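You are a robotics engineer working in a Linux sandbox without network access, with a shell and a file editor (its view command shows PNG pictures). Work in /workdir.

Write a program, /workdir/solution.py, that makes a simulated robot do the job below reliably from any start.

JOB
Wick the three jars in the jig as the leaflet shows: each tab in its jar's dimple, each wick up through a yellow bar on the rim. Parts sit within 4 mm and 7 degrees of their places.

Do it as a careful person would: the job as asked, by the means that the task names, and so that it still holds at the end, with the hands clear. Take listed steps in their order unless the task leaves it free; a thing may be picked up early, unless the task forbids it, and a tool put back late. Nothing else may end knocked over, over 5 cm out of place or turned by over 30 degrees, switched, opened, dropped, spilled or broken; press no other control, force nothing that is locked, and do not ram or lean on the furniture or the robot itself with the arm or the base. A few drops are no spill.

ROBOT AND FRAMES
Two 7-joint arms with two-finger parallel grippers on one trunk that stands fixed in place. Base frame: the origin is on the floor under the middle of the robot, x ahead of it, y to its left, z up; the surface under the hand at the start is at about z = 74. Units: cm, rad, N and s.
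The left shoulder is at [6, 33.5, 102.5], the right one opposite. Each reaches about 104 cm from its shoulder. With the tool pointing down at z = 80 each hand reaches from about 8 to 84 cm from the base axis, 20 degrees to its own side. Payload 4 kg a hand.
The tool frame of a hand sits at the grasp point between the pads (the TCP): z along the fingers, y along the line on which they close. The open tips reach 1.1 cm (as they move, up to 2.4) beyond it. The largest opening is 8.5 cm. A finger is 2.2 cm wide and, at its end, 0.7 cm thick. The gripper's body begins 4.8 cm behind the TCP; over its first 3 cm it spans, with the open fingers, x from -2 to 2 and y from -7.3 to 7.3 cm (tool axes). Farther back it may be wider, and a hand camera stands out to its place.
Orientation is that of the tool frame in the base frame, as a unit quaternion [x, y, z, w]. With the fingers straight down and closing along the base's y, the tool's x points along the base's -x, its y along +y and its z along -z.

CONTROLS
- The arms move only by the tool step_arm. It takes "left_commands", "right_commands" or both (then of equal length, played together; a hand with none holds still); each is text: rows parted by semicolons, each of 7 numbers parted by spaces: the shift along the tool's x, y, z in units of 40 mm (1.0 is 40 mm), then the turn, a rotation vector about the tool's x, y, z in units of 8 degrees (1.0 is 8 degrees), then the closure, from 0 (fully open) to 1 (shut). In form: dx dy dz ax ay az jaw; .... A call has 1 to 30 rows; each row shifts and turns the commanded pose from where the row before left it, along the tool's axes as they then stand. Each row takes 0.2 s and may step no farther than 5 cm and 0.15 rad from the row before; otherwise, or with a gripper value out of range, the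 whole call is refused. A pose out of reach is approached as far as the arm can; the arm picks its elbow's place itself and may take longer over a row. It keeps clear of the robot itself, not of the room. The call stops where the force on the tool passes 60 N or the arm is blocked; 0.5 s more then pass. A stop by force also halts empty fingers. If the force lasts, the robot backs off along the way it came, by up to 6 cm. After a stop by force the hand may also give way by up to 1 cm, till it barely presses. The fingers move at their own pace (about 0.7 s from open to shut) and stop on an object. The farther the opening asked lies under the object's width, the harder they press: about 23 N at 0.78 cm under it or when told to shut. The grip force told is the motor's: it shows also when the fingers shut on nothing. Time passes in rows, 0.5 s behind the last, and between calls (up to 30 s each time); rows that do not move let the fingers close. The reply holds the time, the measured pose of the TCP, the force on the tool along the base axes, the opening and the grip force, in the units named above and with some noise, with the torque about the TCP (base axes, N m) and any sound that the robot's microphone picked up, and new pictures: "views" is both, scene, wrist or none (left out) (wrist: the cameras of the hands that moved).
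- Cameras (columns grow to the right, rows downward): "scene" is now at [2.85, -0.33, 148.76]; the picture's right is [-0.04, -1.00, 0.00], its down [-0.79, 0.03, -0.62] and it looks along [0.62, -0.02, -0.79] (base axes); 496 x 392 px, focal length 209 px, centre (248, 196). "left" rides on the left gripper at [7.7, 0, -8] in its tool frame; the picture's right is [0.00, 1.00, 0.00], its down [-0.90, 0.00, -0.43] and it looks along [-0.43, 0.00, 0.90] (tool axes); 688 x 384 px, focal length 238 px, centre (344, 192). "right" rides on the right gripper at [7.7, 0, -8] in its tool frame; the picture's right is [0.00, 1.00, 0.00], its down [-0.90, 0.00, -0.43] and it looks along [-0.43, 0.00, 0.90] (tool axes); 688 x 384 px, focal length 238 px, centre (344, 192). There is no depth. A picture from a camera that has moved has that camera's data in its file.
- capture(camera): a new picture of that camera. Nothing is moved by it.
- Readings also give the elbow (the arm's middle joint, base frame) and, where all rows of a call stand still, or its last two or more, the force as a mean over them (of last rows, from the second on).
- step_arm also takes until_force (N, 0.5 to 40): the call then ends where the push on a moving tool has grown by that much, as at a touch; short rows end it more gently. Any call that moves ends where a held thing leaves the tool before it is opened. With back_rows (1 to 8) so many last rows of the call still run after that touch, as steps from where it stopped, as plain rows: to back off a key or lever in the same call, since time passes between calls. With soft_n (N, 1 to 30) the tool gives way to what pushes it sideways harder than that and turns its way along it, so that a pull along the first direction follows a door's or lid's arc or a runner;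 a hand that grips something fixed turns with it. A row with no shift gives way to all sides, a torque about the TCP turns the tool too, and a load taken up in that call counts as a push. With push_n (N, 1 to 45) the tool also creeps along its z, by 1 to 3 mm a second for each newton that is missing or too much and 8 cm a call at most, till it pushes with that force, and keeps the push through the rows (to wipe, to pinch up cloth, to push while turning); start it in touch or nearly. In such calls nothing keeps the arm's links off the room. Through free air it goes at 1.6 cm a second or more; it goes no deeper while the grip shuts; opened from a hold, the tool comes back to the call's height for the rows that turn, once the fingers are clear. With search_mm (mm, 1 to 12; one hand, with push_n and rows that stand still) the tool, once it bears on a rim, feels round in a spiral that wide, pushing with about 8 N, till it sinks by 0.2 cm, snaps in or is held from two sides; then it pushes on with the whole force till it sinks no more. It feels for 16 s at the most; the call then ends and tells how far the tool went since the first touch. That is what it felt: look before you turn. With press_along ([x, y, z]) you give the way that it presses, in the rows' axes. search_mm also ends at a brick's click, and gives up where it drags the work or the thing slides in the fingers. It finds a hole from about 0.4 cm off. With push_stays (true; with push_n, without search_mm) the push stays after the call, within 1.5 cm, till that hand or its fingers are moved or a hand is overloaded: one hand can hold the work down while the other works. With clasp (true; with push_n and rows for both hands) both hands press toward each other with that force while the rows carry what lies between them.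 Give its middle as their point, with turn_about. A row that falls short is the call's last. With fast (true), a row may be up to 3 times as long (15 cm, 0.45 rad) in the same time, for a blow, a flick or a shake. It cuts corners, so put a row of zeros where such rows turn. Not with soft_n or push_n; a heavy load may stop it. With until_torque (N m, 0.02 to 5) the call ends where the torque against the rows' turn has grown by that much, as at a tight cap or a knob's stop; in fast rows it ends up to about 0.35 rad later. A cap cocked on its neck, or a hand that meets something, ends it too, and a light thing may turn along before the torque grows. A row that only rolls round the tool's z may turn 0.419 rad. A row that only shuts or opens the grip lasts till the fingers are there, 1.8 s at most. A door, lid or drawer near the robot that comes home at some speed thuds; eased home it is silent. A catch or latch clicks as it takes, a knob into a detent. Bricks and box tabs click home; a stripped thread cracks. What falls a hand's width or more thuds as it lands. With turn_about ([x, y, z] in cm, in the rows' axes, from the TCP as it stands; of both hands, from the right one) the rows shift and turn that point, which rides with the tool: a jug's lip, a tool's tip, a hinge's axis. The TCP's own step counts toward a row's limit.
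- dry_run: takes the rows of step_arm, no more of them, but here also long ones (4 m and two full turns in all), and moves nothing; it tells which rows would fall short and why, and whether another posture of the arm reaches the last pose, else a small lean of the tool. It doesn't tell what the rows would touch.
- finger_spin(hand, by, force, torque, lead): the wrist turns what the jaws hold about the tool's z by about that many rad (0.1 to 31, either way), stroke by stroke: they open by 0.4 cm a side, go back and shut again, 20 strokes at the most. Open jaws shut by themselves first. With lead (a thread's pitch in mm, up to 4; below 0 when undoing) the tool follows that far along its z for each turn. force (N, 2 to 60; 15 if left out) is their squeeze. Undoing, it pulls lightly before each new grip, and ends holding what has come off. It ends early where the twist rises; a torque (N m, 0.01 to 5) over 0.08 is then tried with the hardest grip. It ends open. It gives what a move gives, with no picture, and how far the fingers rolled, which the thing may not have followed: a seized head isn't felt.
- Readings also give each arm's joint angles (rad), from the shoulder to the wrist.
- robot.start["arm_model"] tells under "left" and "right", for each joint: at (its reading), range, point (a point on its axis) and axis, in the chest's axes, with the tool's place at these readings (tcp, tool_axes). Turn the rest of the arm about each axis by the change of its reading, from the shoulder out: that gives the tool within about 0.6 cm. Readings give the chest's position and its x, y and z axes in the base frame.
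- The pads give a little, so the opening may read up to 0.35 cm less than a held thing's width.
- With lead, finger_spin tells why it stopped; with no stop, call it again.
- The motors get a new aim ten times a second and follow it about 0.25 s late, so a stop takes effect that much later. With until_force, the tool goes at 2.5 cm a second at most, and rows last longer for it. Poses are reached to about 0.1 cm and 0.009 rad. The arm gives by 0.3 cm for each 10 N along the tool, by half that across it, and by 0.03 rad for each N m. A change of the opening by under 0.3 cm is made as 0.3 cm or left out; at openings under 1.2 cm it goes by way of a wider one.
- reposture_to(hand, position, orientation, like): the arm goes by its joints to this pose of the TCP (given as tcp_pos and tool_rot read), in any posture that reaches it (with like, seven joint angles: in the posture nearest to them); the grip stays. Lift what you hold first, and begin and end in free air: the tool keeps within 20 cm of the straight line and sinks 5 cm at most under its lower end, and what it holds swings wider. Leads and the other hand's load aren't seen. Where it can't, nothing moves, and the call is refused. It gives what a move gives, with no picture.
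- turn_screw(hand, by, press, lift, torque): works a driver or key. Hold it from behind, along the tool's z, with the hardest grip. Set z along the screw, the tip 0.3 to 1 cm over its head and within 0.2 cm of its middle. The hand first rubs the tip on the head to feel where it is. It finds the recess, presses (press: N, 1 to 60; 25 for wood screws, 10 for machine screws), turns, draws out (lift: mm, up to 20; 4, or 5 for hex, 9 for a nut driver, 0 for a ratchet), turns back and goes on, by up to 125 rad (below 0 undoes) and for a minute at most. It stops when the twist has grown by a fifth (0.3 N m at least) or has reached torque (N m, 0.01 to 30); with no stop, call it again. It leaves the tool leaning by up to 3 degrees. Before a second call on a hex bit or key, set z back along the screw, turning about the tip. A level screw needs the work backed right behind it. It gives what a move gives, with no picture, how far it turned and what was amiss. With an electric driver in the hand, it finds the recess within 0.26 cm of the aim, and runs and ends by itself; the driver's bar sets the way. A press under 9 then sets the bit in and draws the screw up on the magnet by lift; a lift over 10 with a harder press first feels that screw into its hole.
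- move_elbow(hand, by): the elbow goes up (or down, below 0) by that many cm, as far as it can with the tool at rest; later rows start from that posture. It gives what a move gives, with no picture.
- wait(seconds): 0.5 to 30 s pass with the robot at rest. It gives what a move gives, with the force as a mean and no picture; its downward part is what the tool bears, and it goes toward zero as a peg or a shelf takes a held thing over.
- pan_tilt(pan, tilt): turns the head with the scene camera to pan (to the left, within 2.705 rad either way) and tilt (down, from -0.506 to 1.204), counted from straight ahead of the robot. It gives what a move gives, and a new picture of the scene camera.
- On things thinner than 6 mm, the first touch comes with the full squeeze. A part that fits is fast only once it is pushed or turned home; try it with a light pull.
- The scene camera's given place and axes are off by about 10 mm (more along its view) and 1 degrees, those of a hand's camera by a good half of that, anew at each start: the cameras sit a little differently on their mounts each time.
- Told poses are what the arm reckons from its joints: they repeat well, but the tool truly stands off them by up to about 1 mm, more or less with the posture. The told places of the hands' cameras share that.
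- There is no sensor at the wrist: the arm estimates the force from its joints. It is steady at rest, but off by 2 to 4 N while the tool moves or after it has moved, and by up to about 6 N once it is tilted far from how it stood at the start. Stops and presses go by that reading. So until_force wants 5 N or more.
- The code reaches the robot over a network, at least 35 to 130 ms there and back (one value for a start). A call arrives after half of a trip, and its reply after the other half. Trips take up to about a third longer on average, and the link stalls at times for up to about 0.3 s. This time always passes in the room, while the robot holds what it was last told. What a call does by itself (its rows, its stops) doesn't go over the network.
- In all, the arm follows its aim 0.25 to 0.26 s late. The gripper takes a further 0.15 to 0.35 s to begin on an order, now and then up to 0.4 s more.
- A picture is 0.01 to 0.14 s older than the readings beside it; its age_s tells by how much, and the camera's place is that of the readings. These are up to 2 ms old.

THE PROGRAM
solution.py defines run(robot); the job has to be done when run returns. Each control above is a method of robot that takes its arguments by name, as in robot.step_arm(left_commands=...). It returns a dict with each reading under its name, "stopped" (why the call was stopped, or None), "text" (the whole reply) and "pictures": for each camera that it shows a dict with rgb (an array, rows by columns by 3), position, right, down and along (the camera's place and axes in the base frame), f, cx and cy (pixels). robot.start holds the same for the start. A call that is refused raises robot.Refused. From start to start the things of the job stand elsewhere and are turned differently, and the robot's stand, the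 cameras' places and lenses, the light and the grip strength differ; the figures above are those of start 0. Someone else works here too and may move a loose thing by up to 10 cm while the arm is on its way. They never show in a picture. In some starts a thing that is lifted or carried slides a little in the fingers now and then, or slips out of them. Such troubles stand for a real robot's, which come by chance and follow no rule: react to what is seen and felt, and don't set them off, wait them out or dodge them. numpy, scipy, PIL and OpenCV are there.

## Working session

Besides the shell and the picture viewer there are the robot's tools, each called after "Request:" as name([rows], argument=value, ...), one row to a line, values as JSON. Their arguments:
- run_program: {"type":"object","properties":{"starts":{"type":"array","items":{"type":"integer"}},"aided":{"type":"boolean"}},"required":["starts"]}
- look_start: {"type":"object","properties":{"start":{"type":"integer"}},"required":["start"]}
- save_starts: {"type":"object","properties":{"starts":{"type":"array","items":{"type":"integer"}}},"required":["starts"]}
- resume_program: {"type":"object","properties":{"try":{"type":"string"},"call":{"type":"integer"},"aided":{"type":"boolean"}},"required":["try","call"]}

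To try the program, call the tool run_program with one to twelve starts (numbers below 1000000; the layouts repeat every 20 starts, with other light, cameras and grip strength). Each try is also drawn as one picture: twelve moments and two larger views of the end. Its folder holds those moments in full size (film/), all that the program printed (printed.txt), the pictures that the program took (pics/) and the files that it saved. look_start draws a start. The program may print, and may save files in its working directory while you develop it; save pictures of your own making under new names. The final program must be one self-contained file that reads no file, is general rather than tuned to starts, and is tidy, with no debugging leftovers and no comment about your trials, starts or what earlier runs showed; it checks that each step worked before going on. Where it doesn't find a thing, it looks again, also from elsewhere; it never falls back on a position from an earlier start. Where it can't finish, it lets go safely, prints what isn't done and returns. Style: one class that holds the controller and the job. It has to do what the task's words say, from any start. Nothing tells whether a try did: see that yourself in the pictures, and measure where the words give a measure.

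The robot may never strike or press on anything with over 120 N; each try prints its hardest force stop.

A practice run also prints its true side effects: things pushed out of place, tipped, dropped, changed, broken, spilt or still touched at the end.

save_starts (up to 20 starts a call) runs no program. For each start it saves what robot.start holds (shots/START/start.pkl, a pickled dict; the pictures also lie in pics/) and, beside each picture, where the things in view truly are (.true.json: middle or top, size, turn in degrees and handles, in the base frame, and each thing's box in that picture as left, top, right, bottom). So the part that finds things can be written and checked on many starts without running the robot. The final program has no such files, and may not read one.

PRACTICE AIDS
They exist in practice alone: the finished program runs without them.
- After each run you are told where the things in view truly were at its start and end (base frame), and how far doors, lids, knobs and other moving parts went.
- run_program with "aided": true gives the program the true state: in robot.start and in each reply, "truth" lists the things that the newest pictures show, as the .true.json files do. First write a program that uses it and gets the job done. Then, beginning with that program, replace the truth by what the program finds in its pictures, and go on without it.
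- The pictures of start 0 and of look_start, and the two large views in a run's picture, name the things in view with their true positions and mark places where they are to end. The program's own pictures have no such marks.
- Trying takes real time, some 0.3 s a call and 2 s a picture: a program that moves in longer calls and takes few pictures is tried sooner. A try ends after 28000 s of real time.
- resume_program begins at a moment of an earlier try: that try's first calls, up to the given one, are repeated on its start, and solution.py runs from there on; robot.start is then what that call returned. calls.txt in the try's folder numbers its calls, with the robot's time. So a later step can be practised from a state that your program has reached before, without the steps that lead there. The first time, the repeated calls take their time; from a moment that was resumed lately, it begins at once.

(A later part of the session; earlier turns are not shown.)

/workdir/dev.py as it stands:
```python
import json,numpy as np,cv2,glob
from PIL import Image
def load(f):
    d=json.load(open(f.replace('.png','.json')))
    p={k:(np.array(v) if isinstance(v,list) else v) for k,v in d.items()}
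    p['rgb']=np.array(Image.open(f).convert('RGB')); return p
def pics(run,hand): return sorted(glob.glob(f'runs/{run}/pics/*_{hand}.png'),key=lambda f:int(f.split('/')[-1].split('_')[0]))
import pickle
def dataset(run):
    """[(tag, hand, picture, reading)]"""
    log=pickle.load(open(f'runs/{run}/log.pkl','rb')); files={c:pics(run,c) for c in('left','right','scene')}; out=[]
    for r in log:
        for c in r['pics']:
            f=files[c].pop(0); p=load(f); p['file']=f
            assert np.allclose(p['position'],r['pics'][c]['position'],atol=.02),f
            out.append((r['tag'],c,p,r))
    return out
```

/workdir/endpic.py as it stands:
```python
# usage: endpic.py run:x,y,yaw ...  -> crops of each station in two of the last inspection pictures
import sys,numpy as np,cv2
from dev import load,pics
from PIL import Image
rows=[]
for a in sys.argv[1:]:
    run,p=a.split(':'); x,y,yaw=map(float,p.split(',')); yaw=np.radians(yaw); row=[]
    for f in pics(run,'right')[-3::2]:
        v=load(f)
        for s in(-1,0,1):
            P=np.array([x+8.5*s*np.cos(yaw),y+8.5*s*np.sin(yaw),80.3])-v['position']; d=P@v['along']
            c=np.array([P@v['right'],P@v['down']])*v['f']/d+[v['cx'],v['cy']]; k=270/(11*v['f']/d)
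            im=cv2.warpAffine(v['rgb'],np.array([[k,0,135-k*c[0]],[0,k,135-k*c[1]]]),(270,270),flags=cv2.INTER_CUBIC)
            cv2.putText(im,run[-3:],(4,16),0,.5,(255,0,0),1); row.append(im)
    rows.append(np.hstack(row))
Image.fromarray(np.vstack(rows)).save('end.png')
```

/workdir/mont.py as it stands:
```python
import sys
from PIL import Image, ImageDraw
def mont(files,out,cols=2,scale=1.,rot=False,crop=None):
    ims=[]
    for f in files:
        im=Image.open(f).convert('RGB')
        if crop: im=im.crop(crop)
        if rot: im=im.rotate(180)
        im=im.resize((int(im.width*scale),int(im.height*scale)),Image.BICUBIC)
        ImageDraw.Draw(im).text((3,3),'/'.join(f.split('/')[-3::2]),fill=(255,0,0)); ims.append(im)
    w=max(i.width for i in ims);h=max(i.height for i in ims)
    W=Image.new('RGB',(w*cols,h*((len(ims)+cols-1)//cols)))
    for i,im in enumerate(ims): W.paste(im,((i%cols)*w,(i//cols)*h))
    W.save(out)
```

View /workdir/end.png

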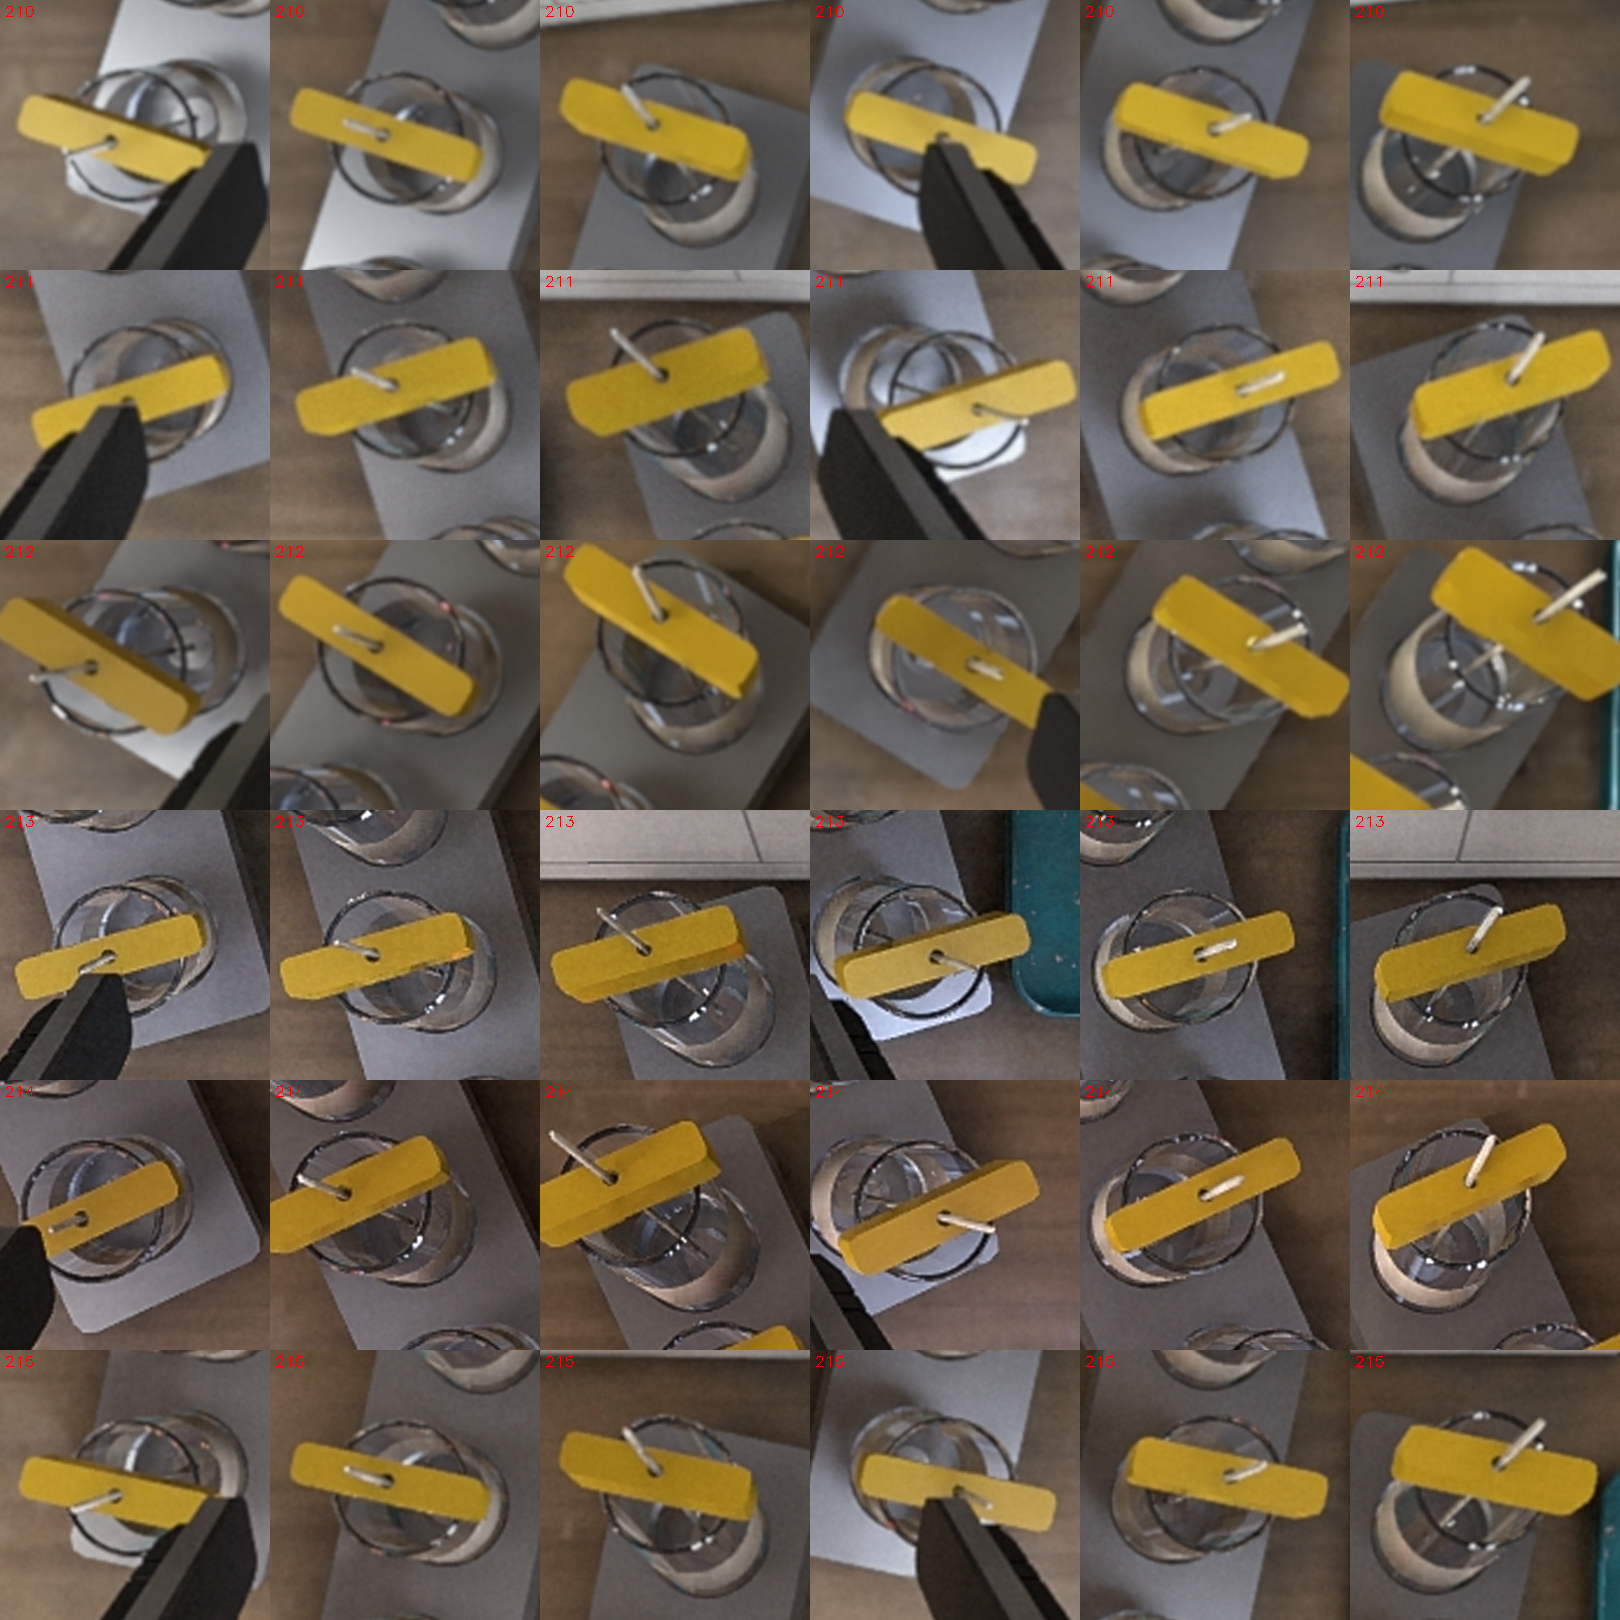

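Request:
run_program(starts=[216,217,218,219,225,228])

```text
start 216: the program ran to its end; ended at 508 s after 337 calls; force stops 0; side effects: none; picture: runs/034_start216/film.png
truly, at the start (base frame, cm): jar jig middle [57.0, 2.5, 75.3], turned -63.0 degrees; candle jar middle [41.5, 29.6, 76.9], turned 159.0 degrees; tabbed wick middle [63.3, -20.0, 78.7], turned -90.0 degrees; centring bar middle [54.0, -17.1, 75.1], turned 15.0 degrees; candle jar middle [53.2, 38.0, 77.3], turned 94.0 degrees; tabbed wick middle [63.3, -27.0, 78.7], turned -90.0 degrees; centring bar middle [53.8, -27.0, 75.1], turned 3.0 degrees; candle jar middle [64.3, 32.1, 77.3], turned -87.0 degrees; tabbed wick middle [63.3, -34.0, 78.7], turned -90.0 degrees; centring bar middle [53.8, -33.5, 75.1], turned 7.0 degrees; wick tray middle [57.8, -27.0, 74.6], turned -90.0 degrees; jar tray middle [59.3, 32.4, 74.6], turned -87.0 degrees
truly, at the end (base frame, cm): jar jig middle [57.0, 2.5, 75.3], turned -63.0 degrees; candle jar middle [57.1, 2.5, 78.1], turned -174.0 degrees; centring bar middle [53.1, 10.1, 81.3], turned 27.0 degrees; candle jar middle [53.2, 10.1, 78.1], turned 61.0 degrees; tabbed wick middle [57.1, 2.6, 80.1], turned -63.0 degrees; centring bar middle [57.0, 2.6, 81.3], turned 27.0 degrees; candle jar middle [60.9, -5.0, 78.1], turned -150.0 degrees; centring bar middle [60.9, -5.1, 81.3], turned 27.0 degrees; wick tray middle [57.8, -27.0, 74.6], turned -90.0 degrees; jar tray middle [59.3, 32.3, 74.6], turned -87.0 degrees

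start 217: the program ran to its end; ended at 594 s after 369 calls; force stops 0; side effects: none; picture: runs/034_start217/film.png
truly, at the start (base frame, cm): jar jig middle [63.4, 14.3, 75.3], turned 29.0 degrees; candle jar middle [59.6, 39.1, 77.3], turned -90.0 degrees; tabbed wick middle [67.6, -9.1, 78.7], turned -85.0 degrees; centring bar middle [48.0, -10.1, 74.8], turned 92.0 degrees; candle jar middle [60.4, 50.6, 77.3], turned -90.0 degrees; tabbed wick middle [68.2, -16.1, 78.7], turned -85.0 degrees; centring bar middle [58.7, -16.8, 75.1], turned 8.0 degrees; candle jar middle [68.8, 44.6, 77.3], turned -90.0 degrees; tabbed wick middle [68.8, -23.0, 78.7], turned -85.0 degrees; centring bar middle [54.1, -23.4, 75.1], turned 83.0 degrees; jar tray middle [63.8, 45.1, 74.6], turned -90.0 degrees; wick tray middle [62.7, -16.5, 74.6], turned -85.0 degrees
truly, at the end (base frame, cm): jar jig middle [63.4, 14.3, 75.3], turned 29.0 degrees; candle jar middle [56.0, 10.2, 78.1], turned -120.0 degrees; centring bar middle [56.0, 10.1, 81.3], turned 119.0 degrees; candle jar middle [70.8, 18.4, 78.1], turned -150.0 degrees; centring bar middle [70.8, 18.4, 81.3], turned 119.0 degrees; candle jar middle [63.5, 14.3, 78.1], turned -120.0 degrees; centring bar middle [63.5, 14.2, 81.3], turned -61.0 degrees; jar tray middle [63.8, 45.1, 74.6], turned -90.0 degrees; wick tray middle [62.7, -16.5, 74.6], turned -86.0 degrees

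start 218: the program ran to its end; ended at 675 s after 424 calls; force stops 0; side effects: none; picture: runs/034_start218/film.png
truly, at the start (base frame, cm): jar jig middle [61.9, 2.4, 75.3], turned 167.0 degrees; candle jar middle [61.4, 26.6, 77.3], turned -27.0 degrees; tabbed wick middle [73.3, -20.0, 78.7], turned -90.0 degrees; centring bar middle [63.8, -20.5, 75.1], turned -5.0 degrees; candle jar middle [67.1, 37.6, 77.3], turned -5.0 degrees; tabbed wick middle [73.3, -27.0, 78.7], turned -90.0 degrees; centring bar middle [63.8, -27.0, 75.1], turned 3.0 degrees; candle jar middle [73.4, 30.2, 77.3], turned -89.0 degrees; tabbed wick middle [73.3, -34.0, 78.7], turned -90.0 degrees; centring bar middle [62.0, -34.4, 75.1], turned 40.0 degrees; jar tray middle [68.4, 30.6, 74.6], turned -89.0 degrees; wick tray middle [67.8, -27.0, 74.6], turned -90.0 degrees
truly, at the end (base frame, cm): jar jig middle [61.9, 2.4, 75.3], turned 167.0 degrees; candle jar middle [70.2, 0.4, 78.1], turned -70.0 degrees; centring bar middle [53.7, 4.2, 81.3], turned 77.0 degrees; candle jar middle [53.7, 4.4, 78.1], turned -46.0 degrees; centring bar middle [61.7, 2.3, 81.3], turned 77.0 degrees; candle jar middle [61.9, 2.3, 78.1], turned -133.0 degrees; centring bar middle [70.0, 0.4, 81.3], turned 77.0 degrees; wick tray middle [67.8, -27.0, 74.6], turned -90.0 degrees; jar tray middle [68.4, 30.6, 74.6], turned -89.0 degrees

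start 219: the program ran to its end; ended at 609 s after 375 calls; force stops 0; side effects: none; picture: runs/034_start219/film.png
truly, at the start (base frame, cm): jar jig middle [55.6, -9.4, 75.3], turned 0.0 degrees; candle jar middle [58.6, 23.1, 77.3], turned 34.0 degrees; tabbed wick middle [68.3, -25.0, 78.7], turned -90.0 degrees; centring bar middle [59.0, -21.4, 75.1], turned -1.0 degrees; candle jar middle [56.1, 35.9, 77.3], turned 94.0 degrees; tabbed wick middle [68.3, -32.0, 78.7], turned -90.0 degrees; centring bar middle [56.6, -31.6, 75.1], turned -84.0 degrees; candle jar middle [69.5, 31.0, 77.3], turned -79.0 degrees; tabbed wick middle [68.3, -39.0, 78.7], turned -90.0 degrees; centring bar middle [56.3, -39.4, 75.1], turned 15.0 degrees; wick tray middle [62.8, -32.0, 74.6], turned -90.0 degrees; jar tray middle [64.5, 30.5, 74.6], turned -79.0 degrees
truly, at the end (base frame, cm): jar jig middle [55.6, -9.4, 75.3], turned 0.0 degrees; candle jar middle [47.1, -9.4, 78.1], turned -27.0 degrees; tabbed wick middle [55.7, -9.4, 80.1], turned -60.0 degrees; centring bar middle [47.1, -9.4, 81.3], turned 90.0 degrees; candle jar middle [64.2, -9.4, 78.1], turned 34.0 degrees; tabbed wick middle [47.1, -9.4, 80.1], turned -60.0 degrees; centring bar middle [55.7, -9.4, 81.3], turned -89.0 degrees; candle jar middle [55.7, -9.3, 78.1], turned -139.0 degrees; tabbed wick middle [64.2, -9.4, 80.1], turned -60.0 degrees; centring bar middle [64.2, -9.4, 81.3], turned 91.0 degrees; wick tray middle [62.8, -32.0, 74.6], turned -90.0 degrees; jar tray middle [64.5, 30.5, 74.6], turned -79.0 degrees

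start 225: the program ran to its end; ended at 488 s after 327 calls; force stops 0; side effects: none; picture: runs/034_start225/film.png
truly, at the start (base frame, cm): jar jig middle [59.0, 4.3, 75.3], turned -177.0 degrees; candle jar middle [52.0, 31.8, 76.9], turned 149.0 degrees; tabbed wick middle [73.3, -20.0, 78.7], turned -90.0 degrees; centring bar middle [62.1, -17.5, 75.1], turned 153.0 degrees; candle jar middle [64.8, 29.8, 77.3], turned 77.0 degrees; tabbed wick middle [73.3, -27.0, 78.7], turned -90.0 degrees; centring bar middle [63.8, -27.0, 75.1], turned 3.0 degrees; candle jar middle [74.1, 30.1, 77.3], turned -89.0 degrees; tabbed wick middle [73.3, -34.0, 78.7], turned -90.0 degrees; centring bar middle [53.9, -27.3, 74.7], turned -132.0 degrees; jar tray middle [69.1, 30.5, 74.6], turned -89.0 degrees; wick tray middle [67.8, -27.0, 74.6], turned -90.0 degrees
truly, at the end (base frame, cm): jar jig middle [59.0, 4.3, 75.3], turned -177.0 degrees; candle jar middle [50.5, 3.8, 78.1], turned 92.0 degrees; tabbed wick middle [50.5, 3.8, 80.1], turned -57.0 degrees; centring bar middle [50.4, 3.8, 81.3], turned 93.0 degrees; candle jar middle [59.1, 4.3, 78.1], turned 50.0 degrees; tabbed wick middle [67.4, 4.6, 80.1], turned -58.0 degrees; centring bar middle [67.3, 4.6, 81.3], turned 93.0 degrees; candle jar middle [67.5, 4.6, 78.1], turned -118.0 degrees; tabbed wick middle [59.1, 4.4, 80.1], turned -57.0 degrees; centring bar middle [59.1, 4.3, 81.3], turned -88.0 degrees; wick tray middle [67.8, -27.0, 74.6], turned -90.0 degrees; jar tray middle [69.1, 30.5, 74.6], turned -89.0 degrees

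start 228: the program ran to its end; ended at 772 s after 446 calls; force stops 0; side effects: none; picture: runs/034_start228/film.png
truly, at the start (base frame, cm): jar jig middle [53.9, 9.5, 75.3], turned -157.0 degrees; candle jar middle [57.3, 32.9, 77.3], turned -65.0 degrees; tabbed wick middle [68.3, -15.0, 78.7], turned -90.0 degrees; centring bar middle [59.0, -18.6, 75.1], turned 43.0 degrees; candle jar middle [59.4, 44.2, 77.3], turned -18.0 degrees; tabbed wick middle [68.3, -22.0, 78.7], turned -90.0 degrees; centring bar middle [49.1, -25.0, 74.8], turned -91.0 degrees; candle jar middle [69.9, 38.1, 77.3], turned -93.0 degrees; tabbed wick middle [68.3, -29.0, 78.7], turned -90.0 degrees; centring bar middle [58.8, -28.5, 75.1], turned 7.0 degrees; wick tray middle [62.8, -22.0, 74.6], turned -90.0 degrees
truly, at the end (base frame, cm): jar jig middle [53.9, 9.5, 75.3], turned -156.0 degrees; candle jar middle [46.1, 6.2, 78.1], turned -102.0 degrees; tabbed wick middle [61.6, 12.9, 80.1], turned -37.0 degrees; centring bar middle [61.6, 12.8, 81.3], turned 113.0 degrees; candle jar middle [61.7, 13.0, 78.1], turned -55.0 degrees; tabbed wick middle [53.9, 9.4, 80.1], turned -36.0 degrees; centring bar middle [46.0, 6.2, 81.3], turned -67.0 degrees; candle jar middle [53.9, 9.5, 78.1], turned -129.0 degrees; tabbed wick middle [46.1, 6.2, 80.1], turned -37.0 degrees; centring bar middle [53.9, 9.3, 81.3], turned 113.0 degrees; wick tray middle [62.8, -22.0, 74.6], turned -90.0 degrees; jar tray middle [64.9, 38.8, 74.6], turned -93.0 degrees
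```

```bash
cd /workdir; python3 endpic.py 034_start216:57,2.5,-63 034_start217:63.4,14.3,29 034_start218:61.9,2.4,-13 034_start219:55.6,-9.4,0 034_start225:59,4.3,3 034_start228:53.9,9.5,24; cat runs/034_*/printed.txt
cat > srch.py <<'E'
# list the extra search tours (five-view tours begin with a straight-down view from 32 cm)
import sys,glob,json,numpy as np
for run in sorted(sum((glob.glob('runs/'+a) for a in sys.argv[1:]),[])):
    F=sorted(glob.glob(run+'/pics/*t.json')); out=[]
    for i,f in enumerate(F):
        p=json.load(open(f))
        if abs(p['position'][2]-105.9)<.3 and p['along'][2]<-.998: out.append(f.split('/')[-1][:-5]+str(np.round(p['position'][:2]).astype(int)))
    print(run[5:],out[2:])
E
python3 srch.py '033*' '034*'
```

```text
033_start210 []
033_start211 ['101_left[68 38]']
033_start212 []
033_start213 []
033_start214 ['167_left[60 36]']
033_start215 []
034_start216 []
034_start217 ['359_right[ 45 -24]']
034_start218 ['161_left[66 34]', '304_right[53 -8]']
034_start219 ['063_left[59 23]']
034_start225 []
034_start228 []
```

View /workdir/end.png

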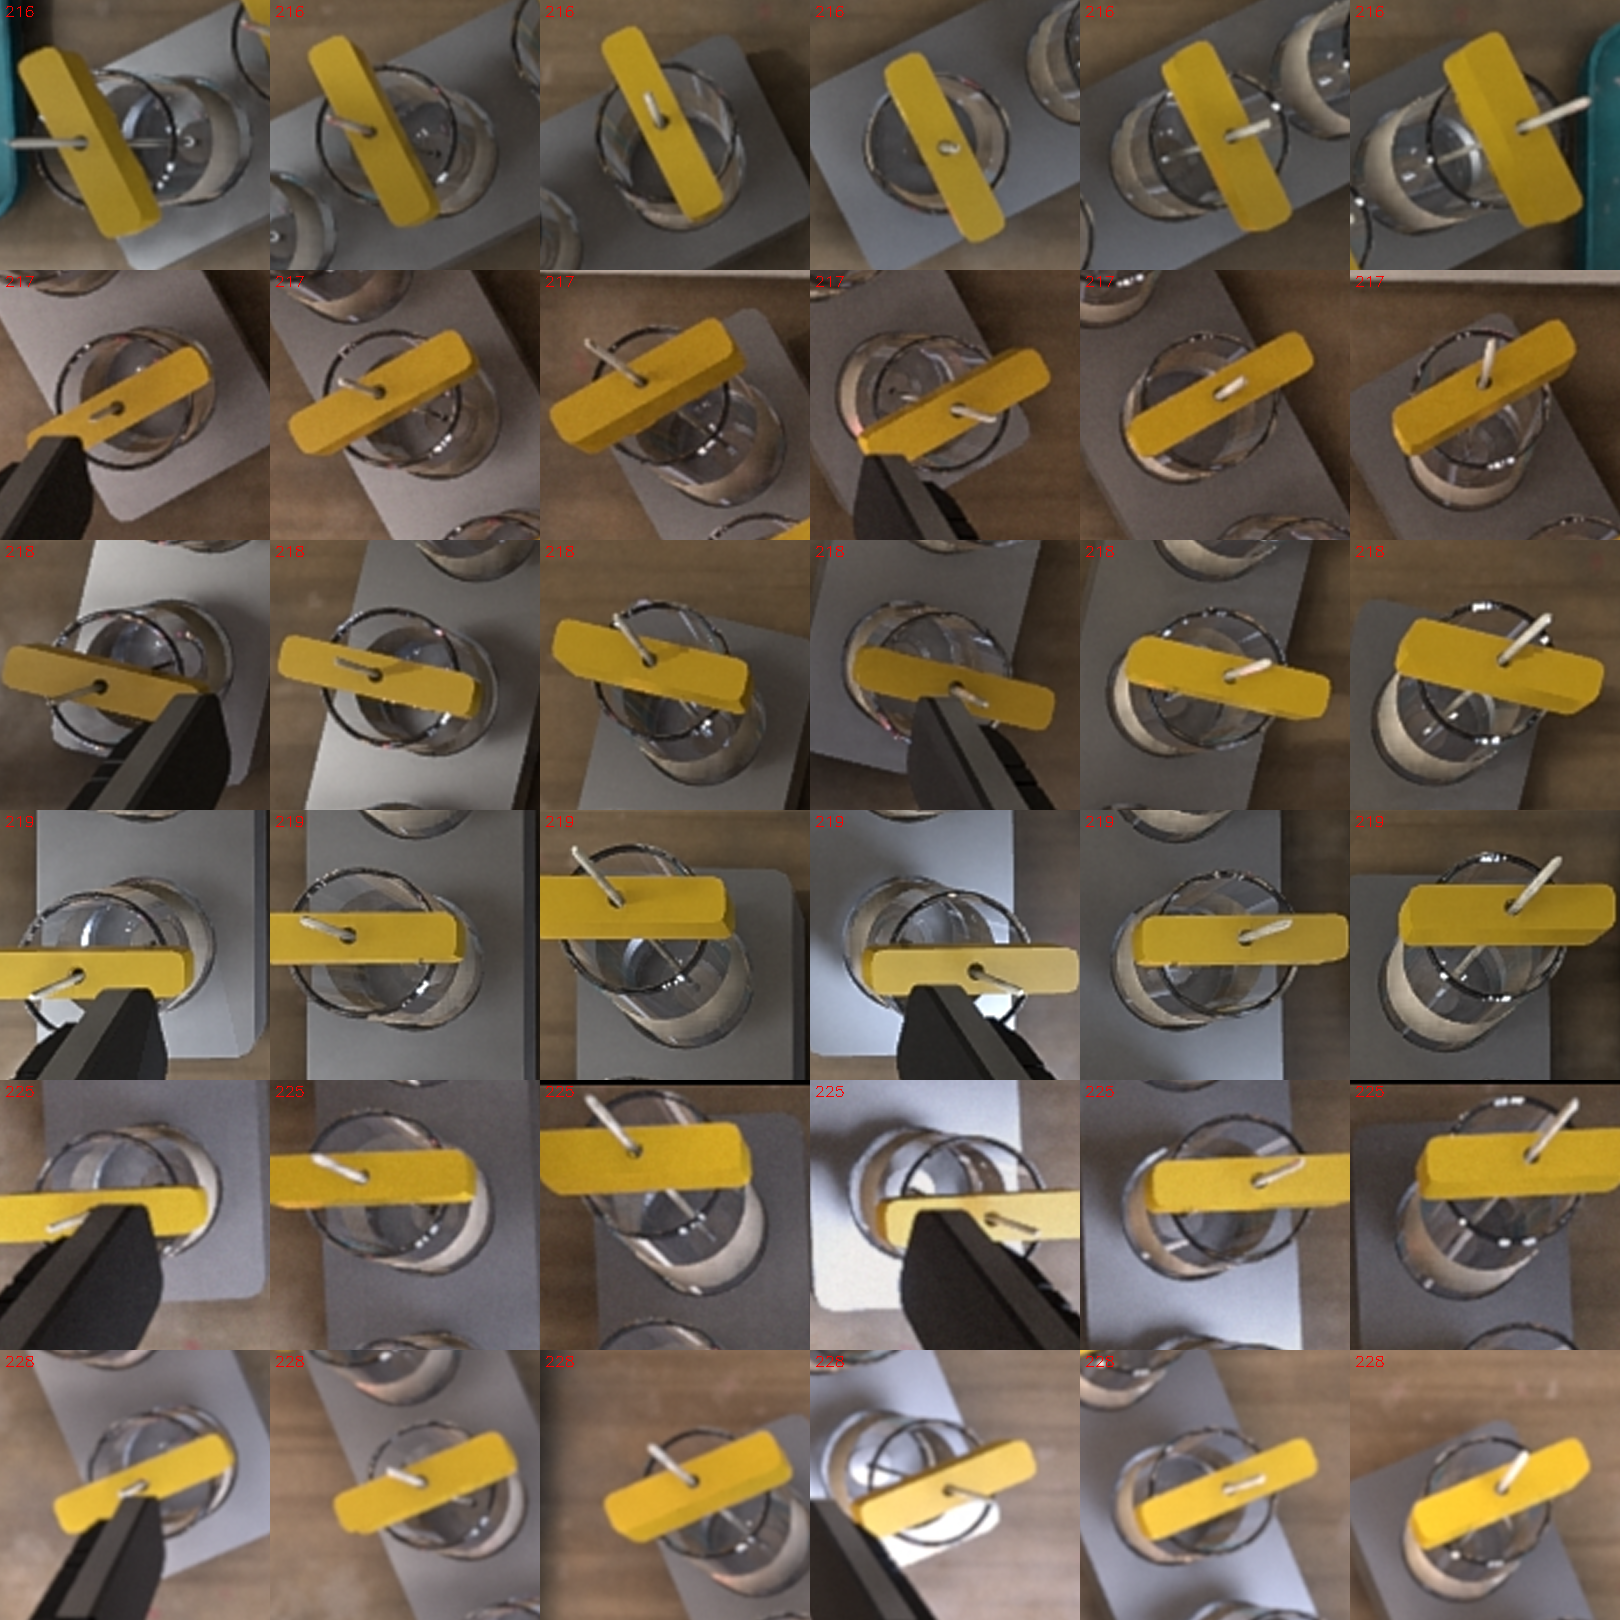

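```bash
cd /workdir; cat > srch2.py <<'E'
import sys,glob,json,numpy as np
from mont import mont
rows=[]
for run in sorted(glob.glob('runs/03[34]*')):
    F=sorted(glob.glob(run+'/pics/*t.json')); P=[json.load(open(f)) for f in F]
    I=[i for i,p in enumerate(P[:-1]) if 105<p['position'][2]<107 and p['along'][2]<-.998 and abs(p['position'][2]-4-P[i+1]['position'][2])<.4][2:]
    print(run[5:],[(F[i].split('/')[-1][:-5],P[i]['position']) for i in I])
    for i in I: rows.append([F[k].replace('json','png') for k in(i-3,i-2,i-1,i)])
mont(sum(rows[:5],[]),'m1.png',cols=4,scale=.58,rot=True); mont(sum(rows[5:],[]),'m2.png',cols=4,scale=.58,rot=True)
E
python3 srch2.py
```

```text
033_start210 []
033_start211 [('101_left', [68.32, 37.6, 105.85])]
033_start212 []
033_start213 []
033_start214 [('167_left', [60.12, 35.97, 105.84])]
033_start215 []
034_start216 []
034_start217 [('359_right', [44.95, -23.99, 105.99])]
034_start218 [('161_left', [65.65, 34.23, 105.84]), ('304_right', [53.0, -8.08, 105.98])]
034_start219 [('063_left', [58.58, 23.19, 105.84])]
034_start225 []
034_start228 [('367_right', [49.07, -24.92, 105.57]), ('405_right', [44.95, -19.91, 105.57]), ('440_right', [45.05, -19.93, 105.58])]
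```

View /workdir/m1.png

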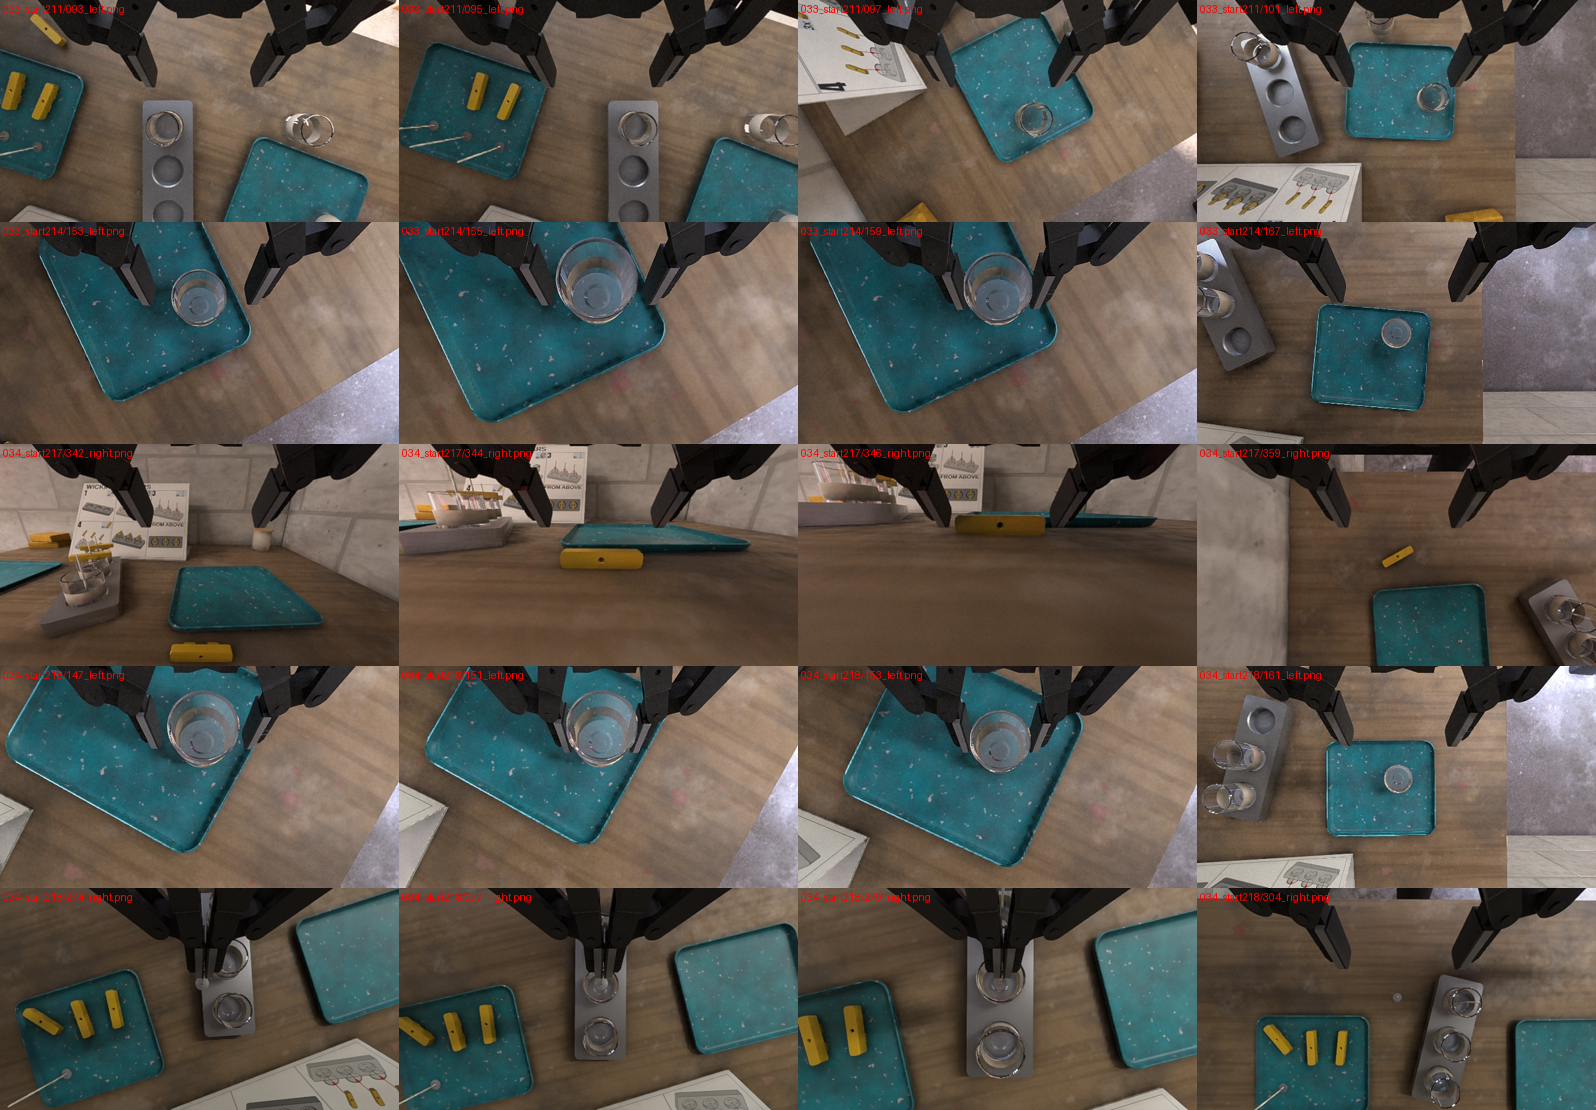

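View /workdir/m2.png

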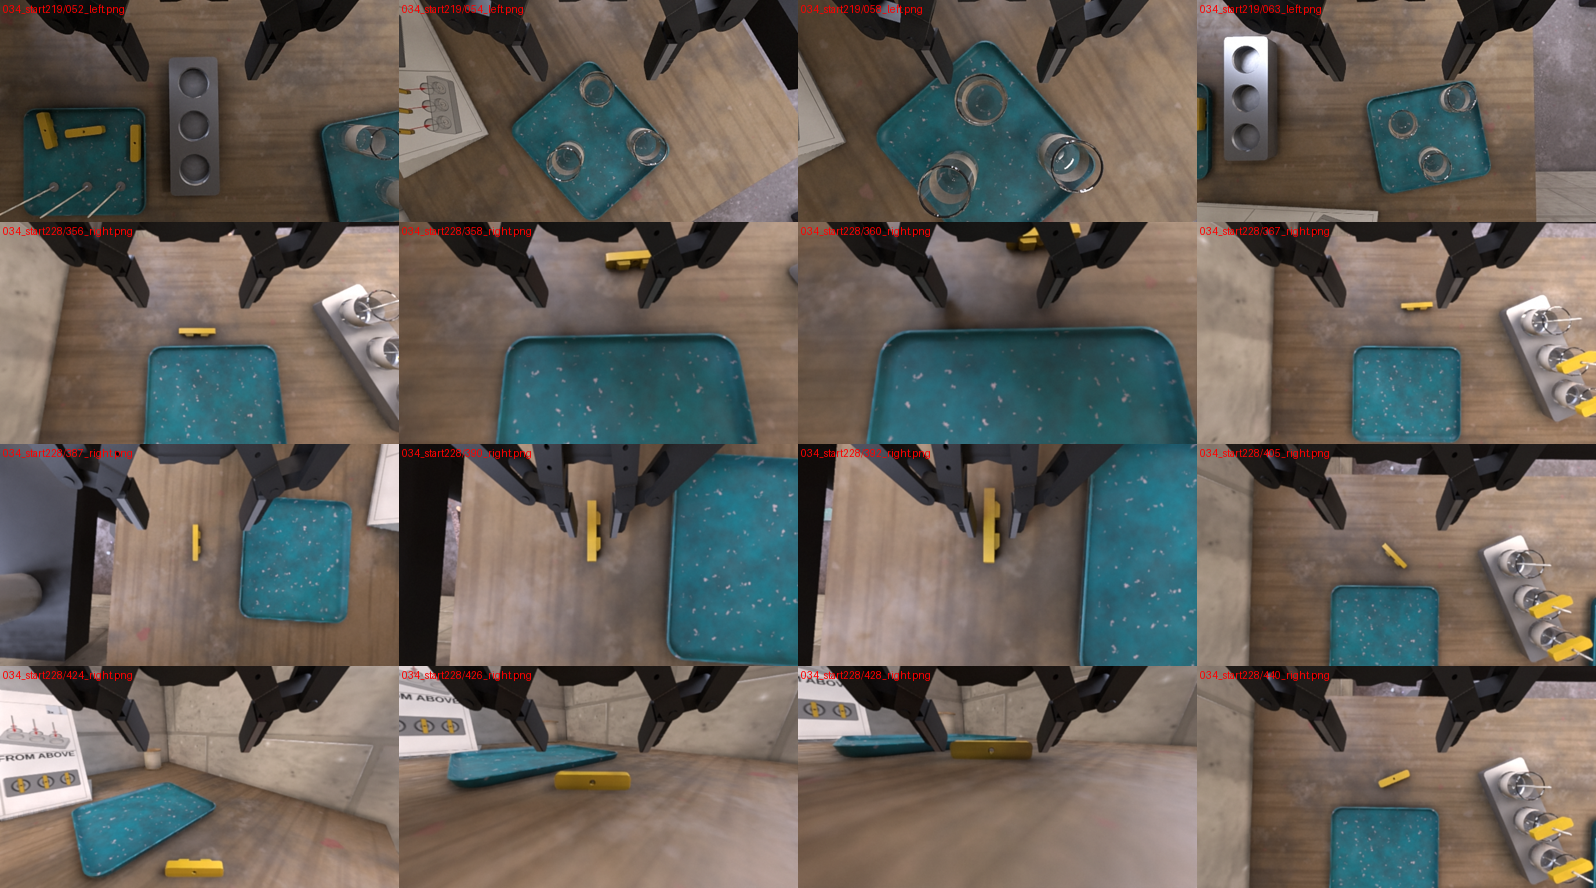

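```bash
cd /workdir; md5sum solution.py old/final_b.py runs/034_start228/solution.py runs/033_start210/solution.py; grep -n "^class \|^def run\|^import\|^from\|print(" solution.py; grep -n -i "open(\|pickle\|truth\|todo\|debug\|trial\|start [0-9]" solution.py; grep -n "#" solution.py | grep -v -- "-----"; head -8 solution.py
```

```text
2de05c4b5d505b07dd477d63e026e156  solution.py
2de05c4b5d505b07dd477d63e026e156  old/final_b.py
2de05c4b5d505b07dd477d63e026e156  runs/034_start228/solution.py
2de05c4b5d505b07dd477d63e026e156  runs/033_start210/solution.py
5:import itertools
6:from types import SimpleNamespace as Record
8:import cv2
9:import numpy as np
10:from scipy import ndimage
11:from scipy.spatial.transform import Rotation
763:class WickingJob:
1748:                print(f"The things on the {hand} were not found.")
1771:                print(f"Not done: the {kind} at the {name} pocket.")
1774:def run(robot):
1779:        print("The job was cut short:", repr(error))
13:# The parts.
23:# Each body as half sizes of a rectangle, a radius around that, and a height.
29:# The robot.
37:# Views of a point for the left hand, mirrored for the right: heading and lean of the tool in
38:# degrees, and the camera's offset from the point.
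"""Wick three candle jars: jars into the jig, wicks into the jars, bars over the wicks.

Lengths are in cm, angles in rad, places in the base frame unless a name says otherwise.
"""
import itertools
from types import SimpleNamespace as Record

import cv2
```

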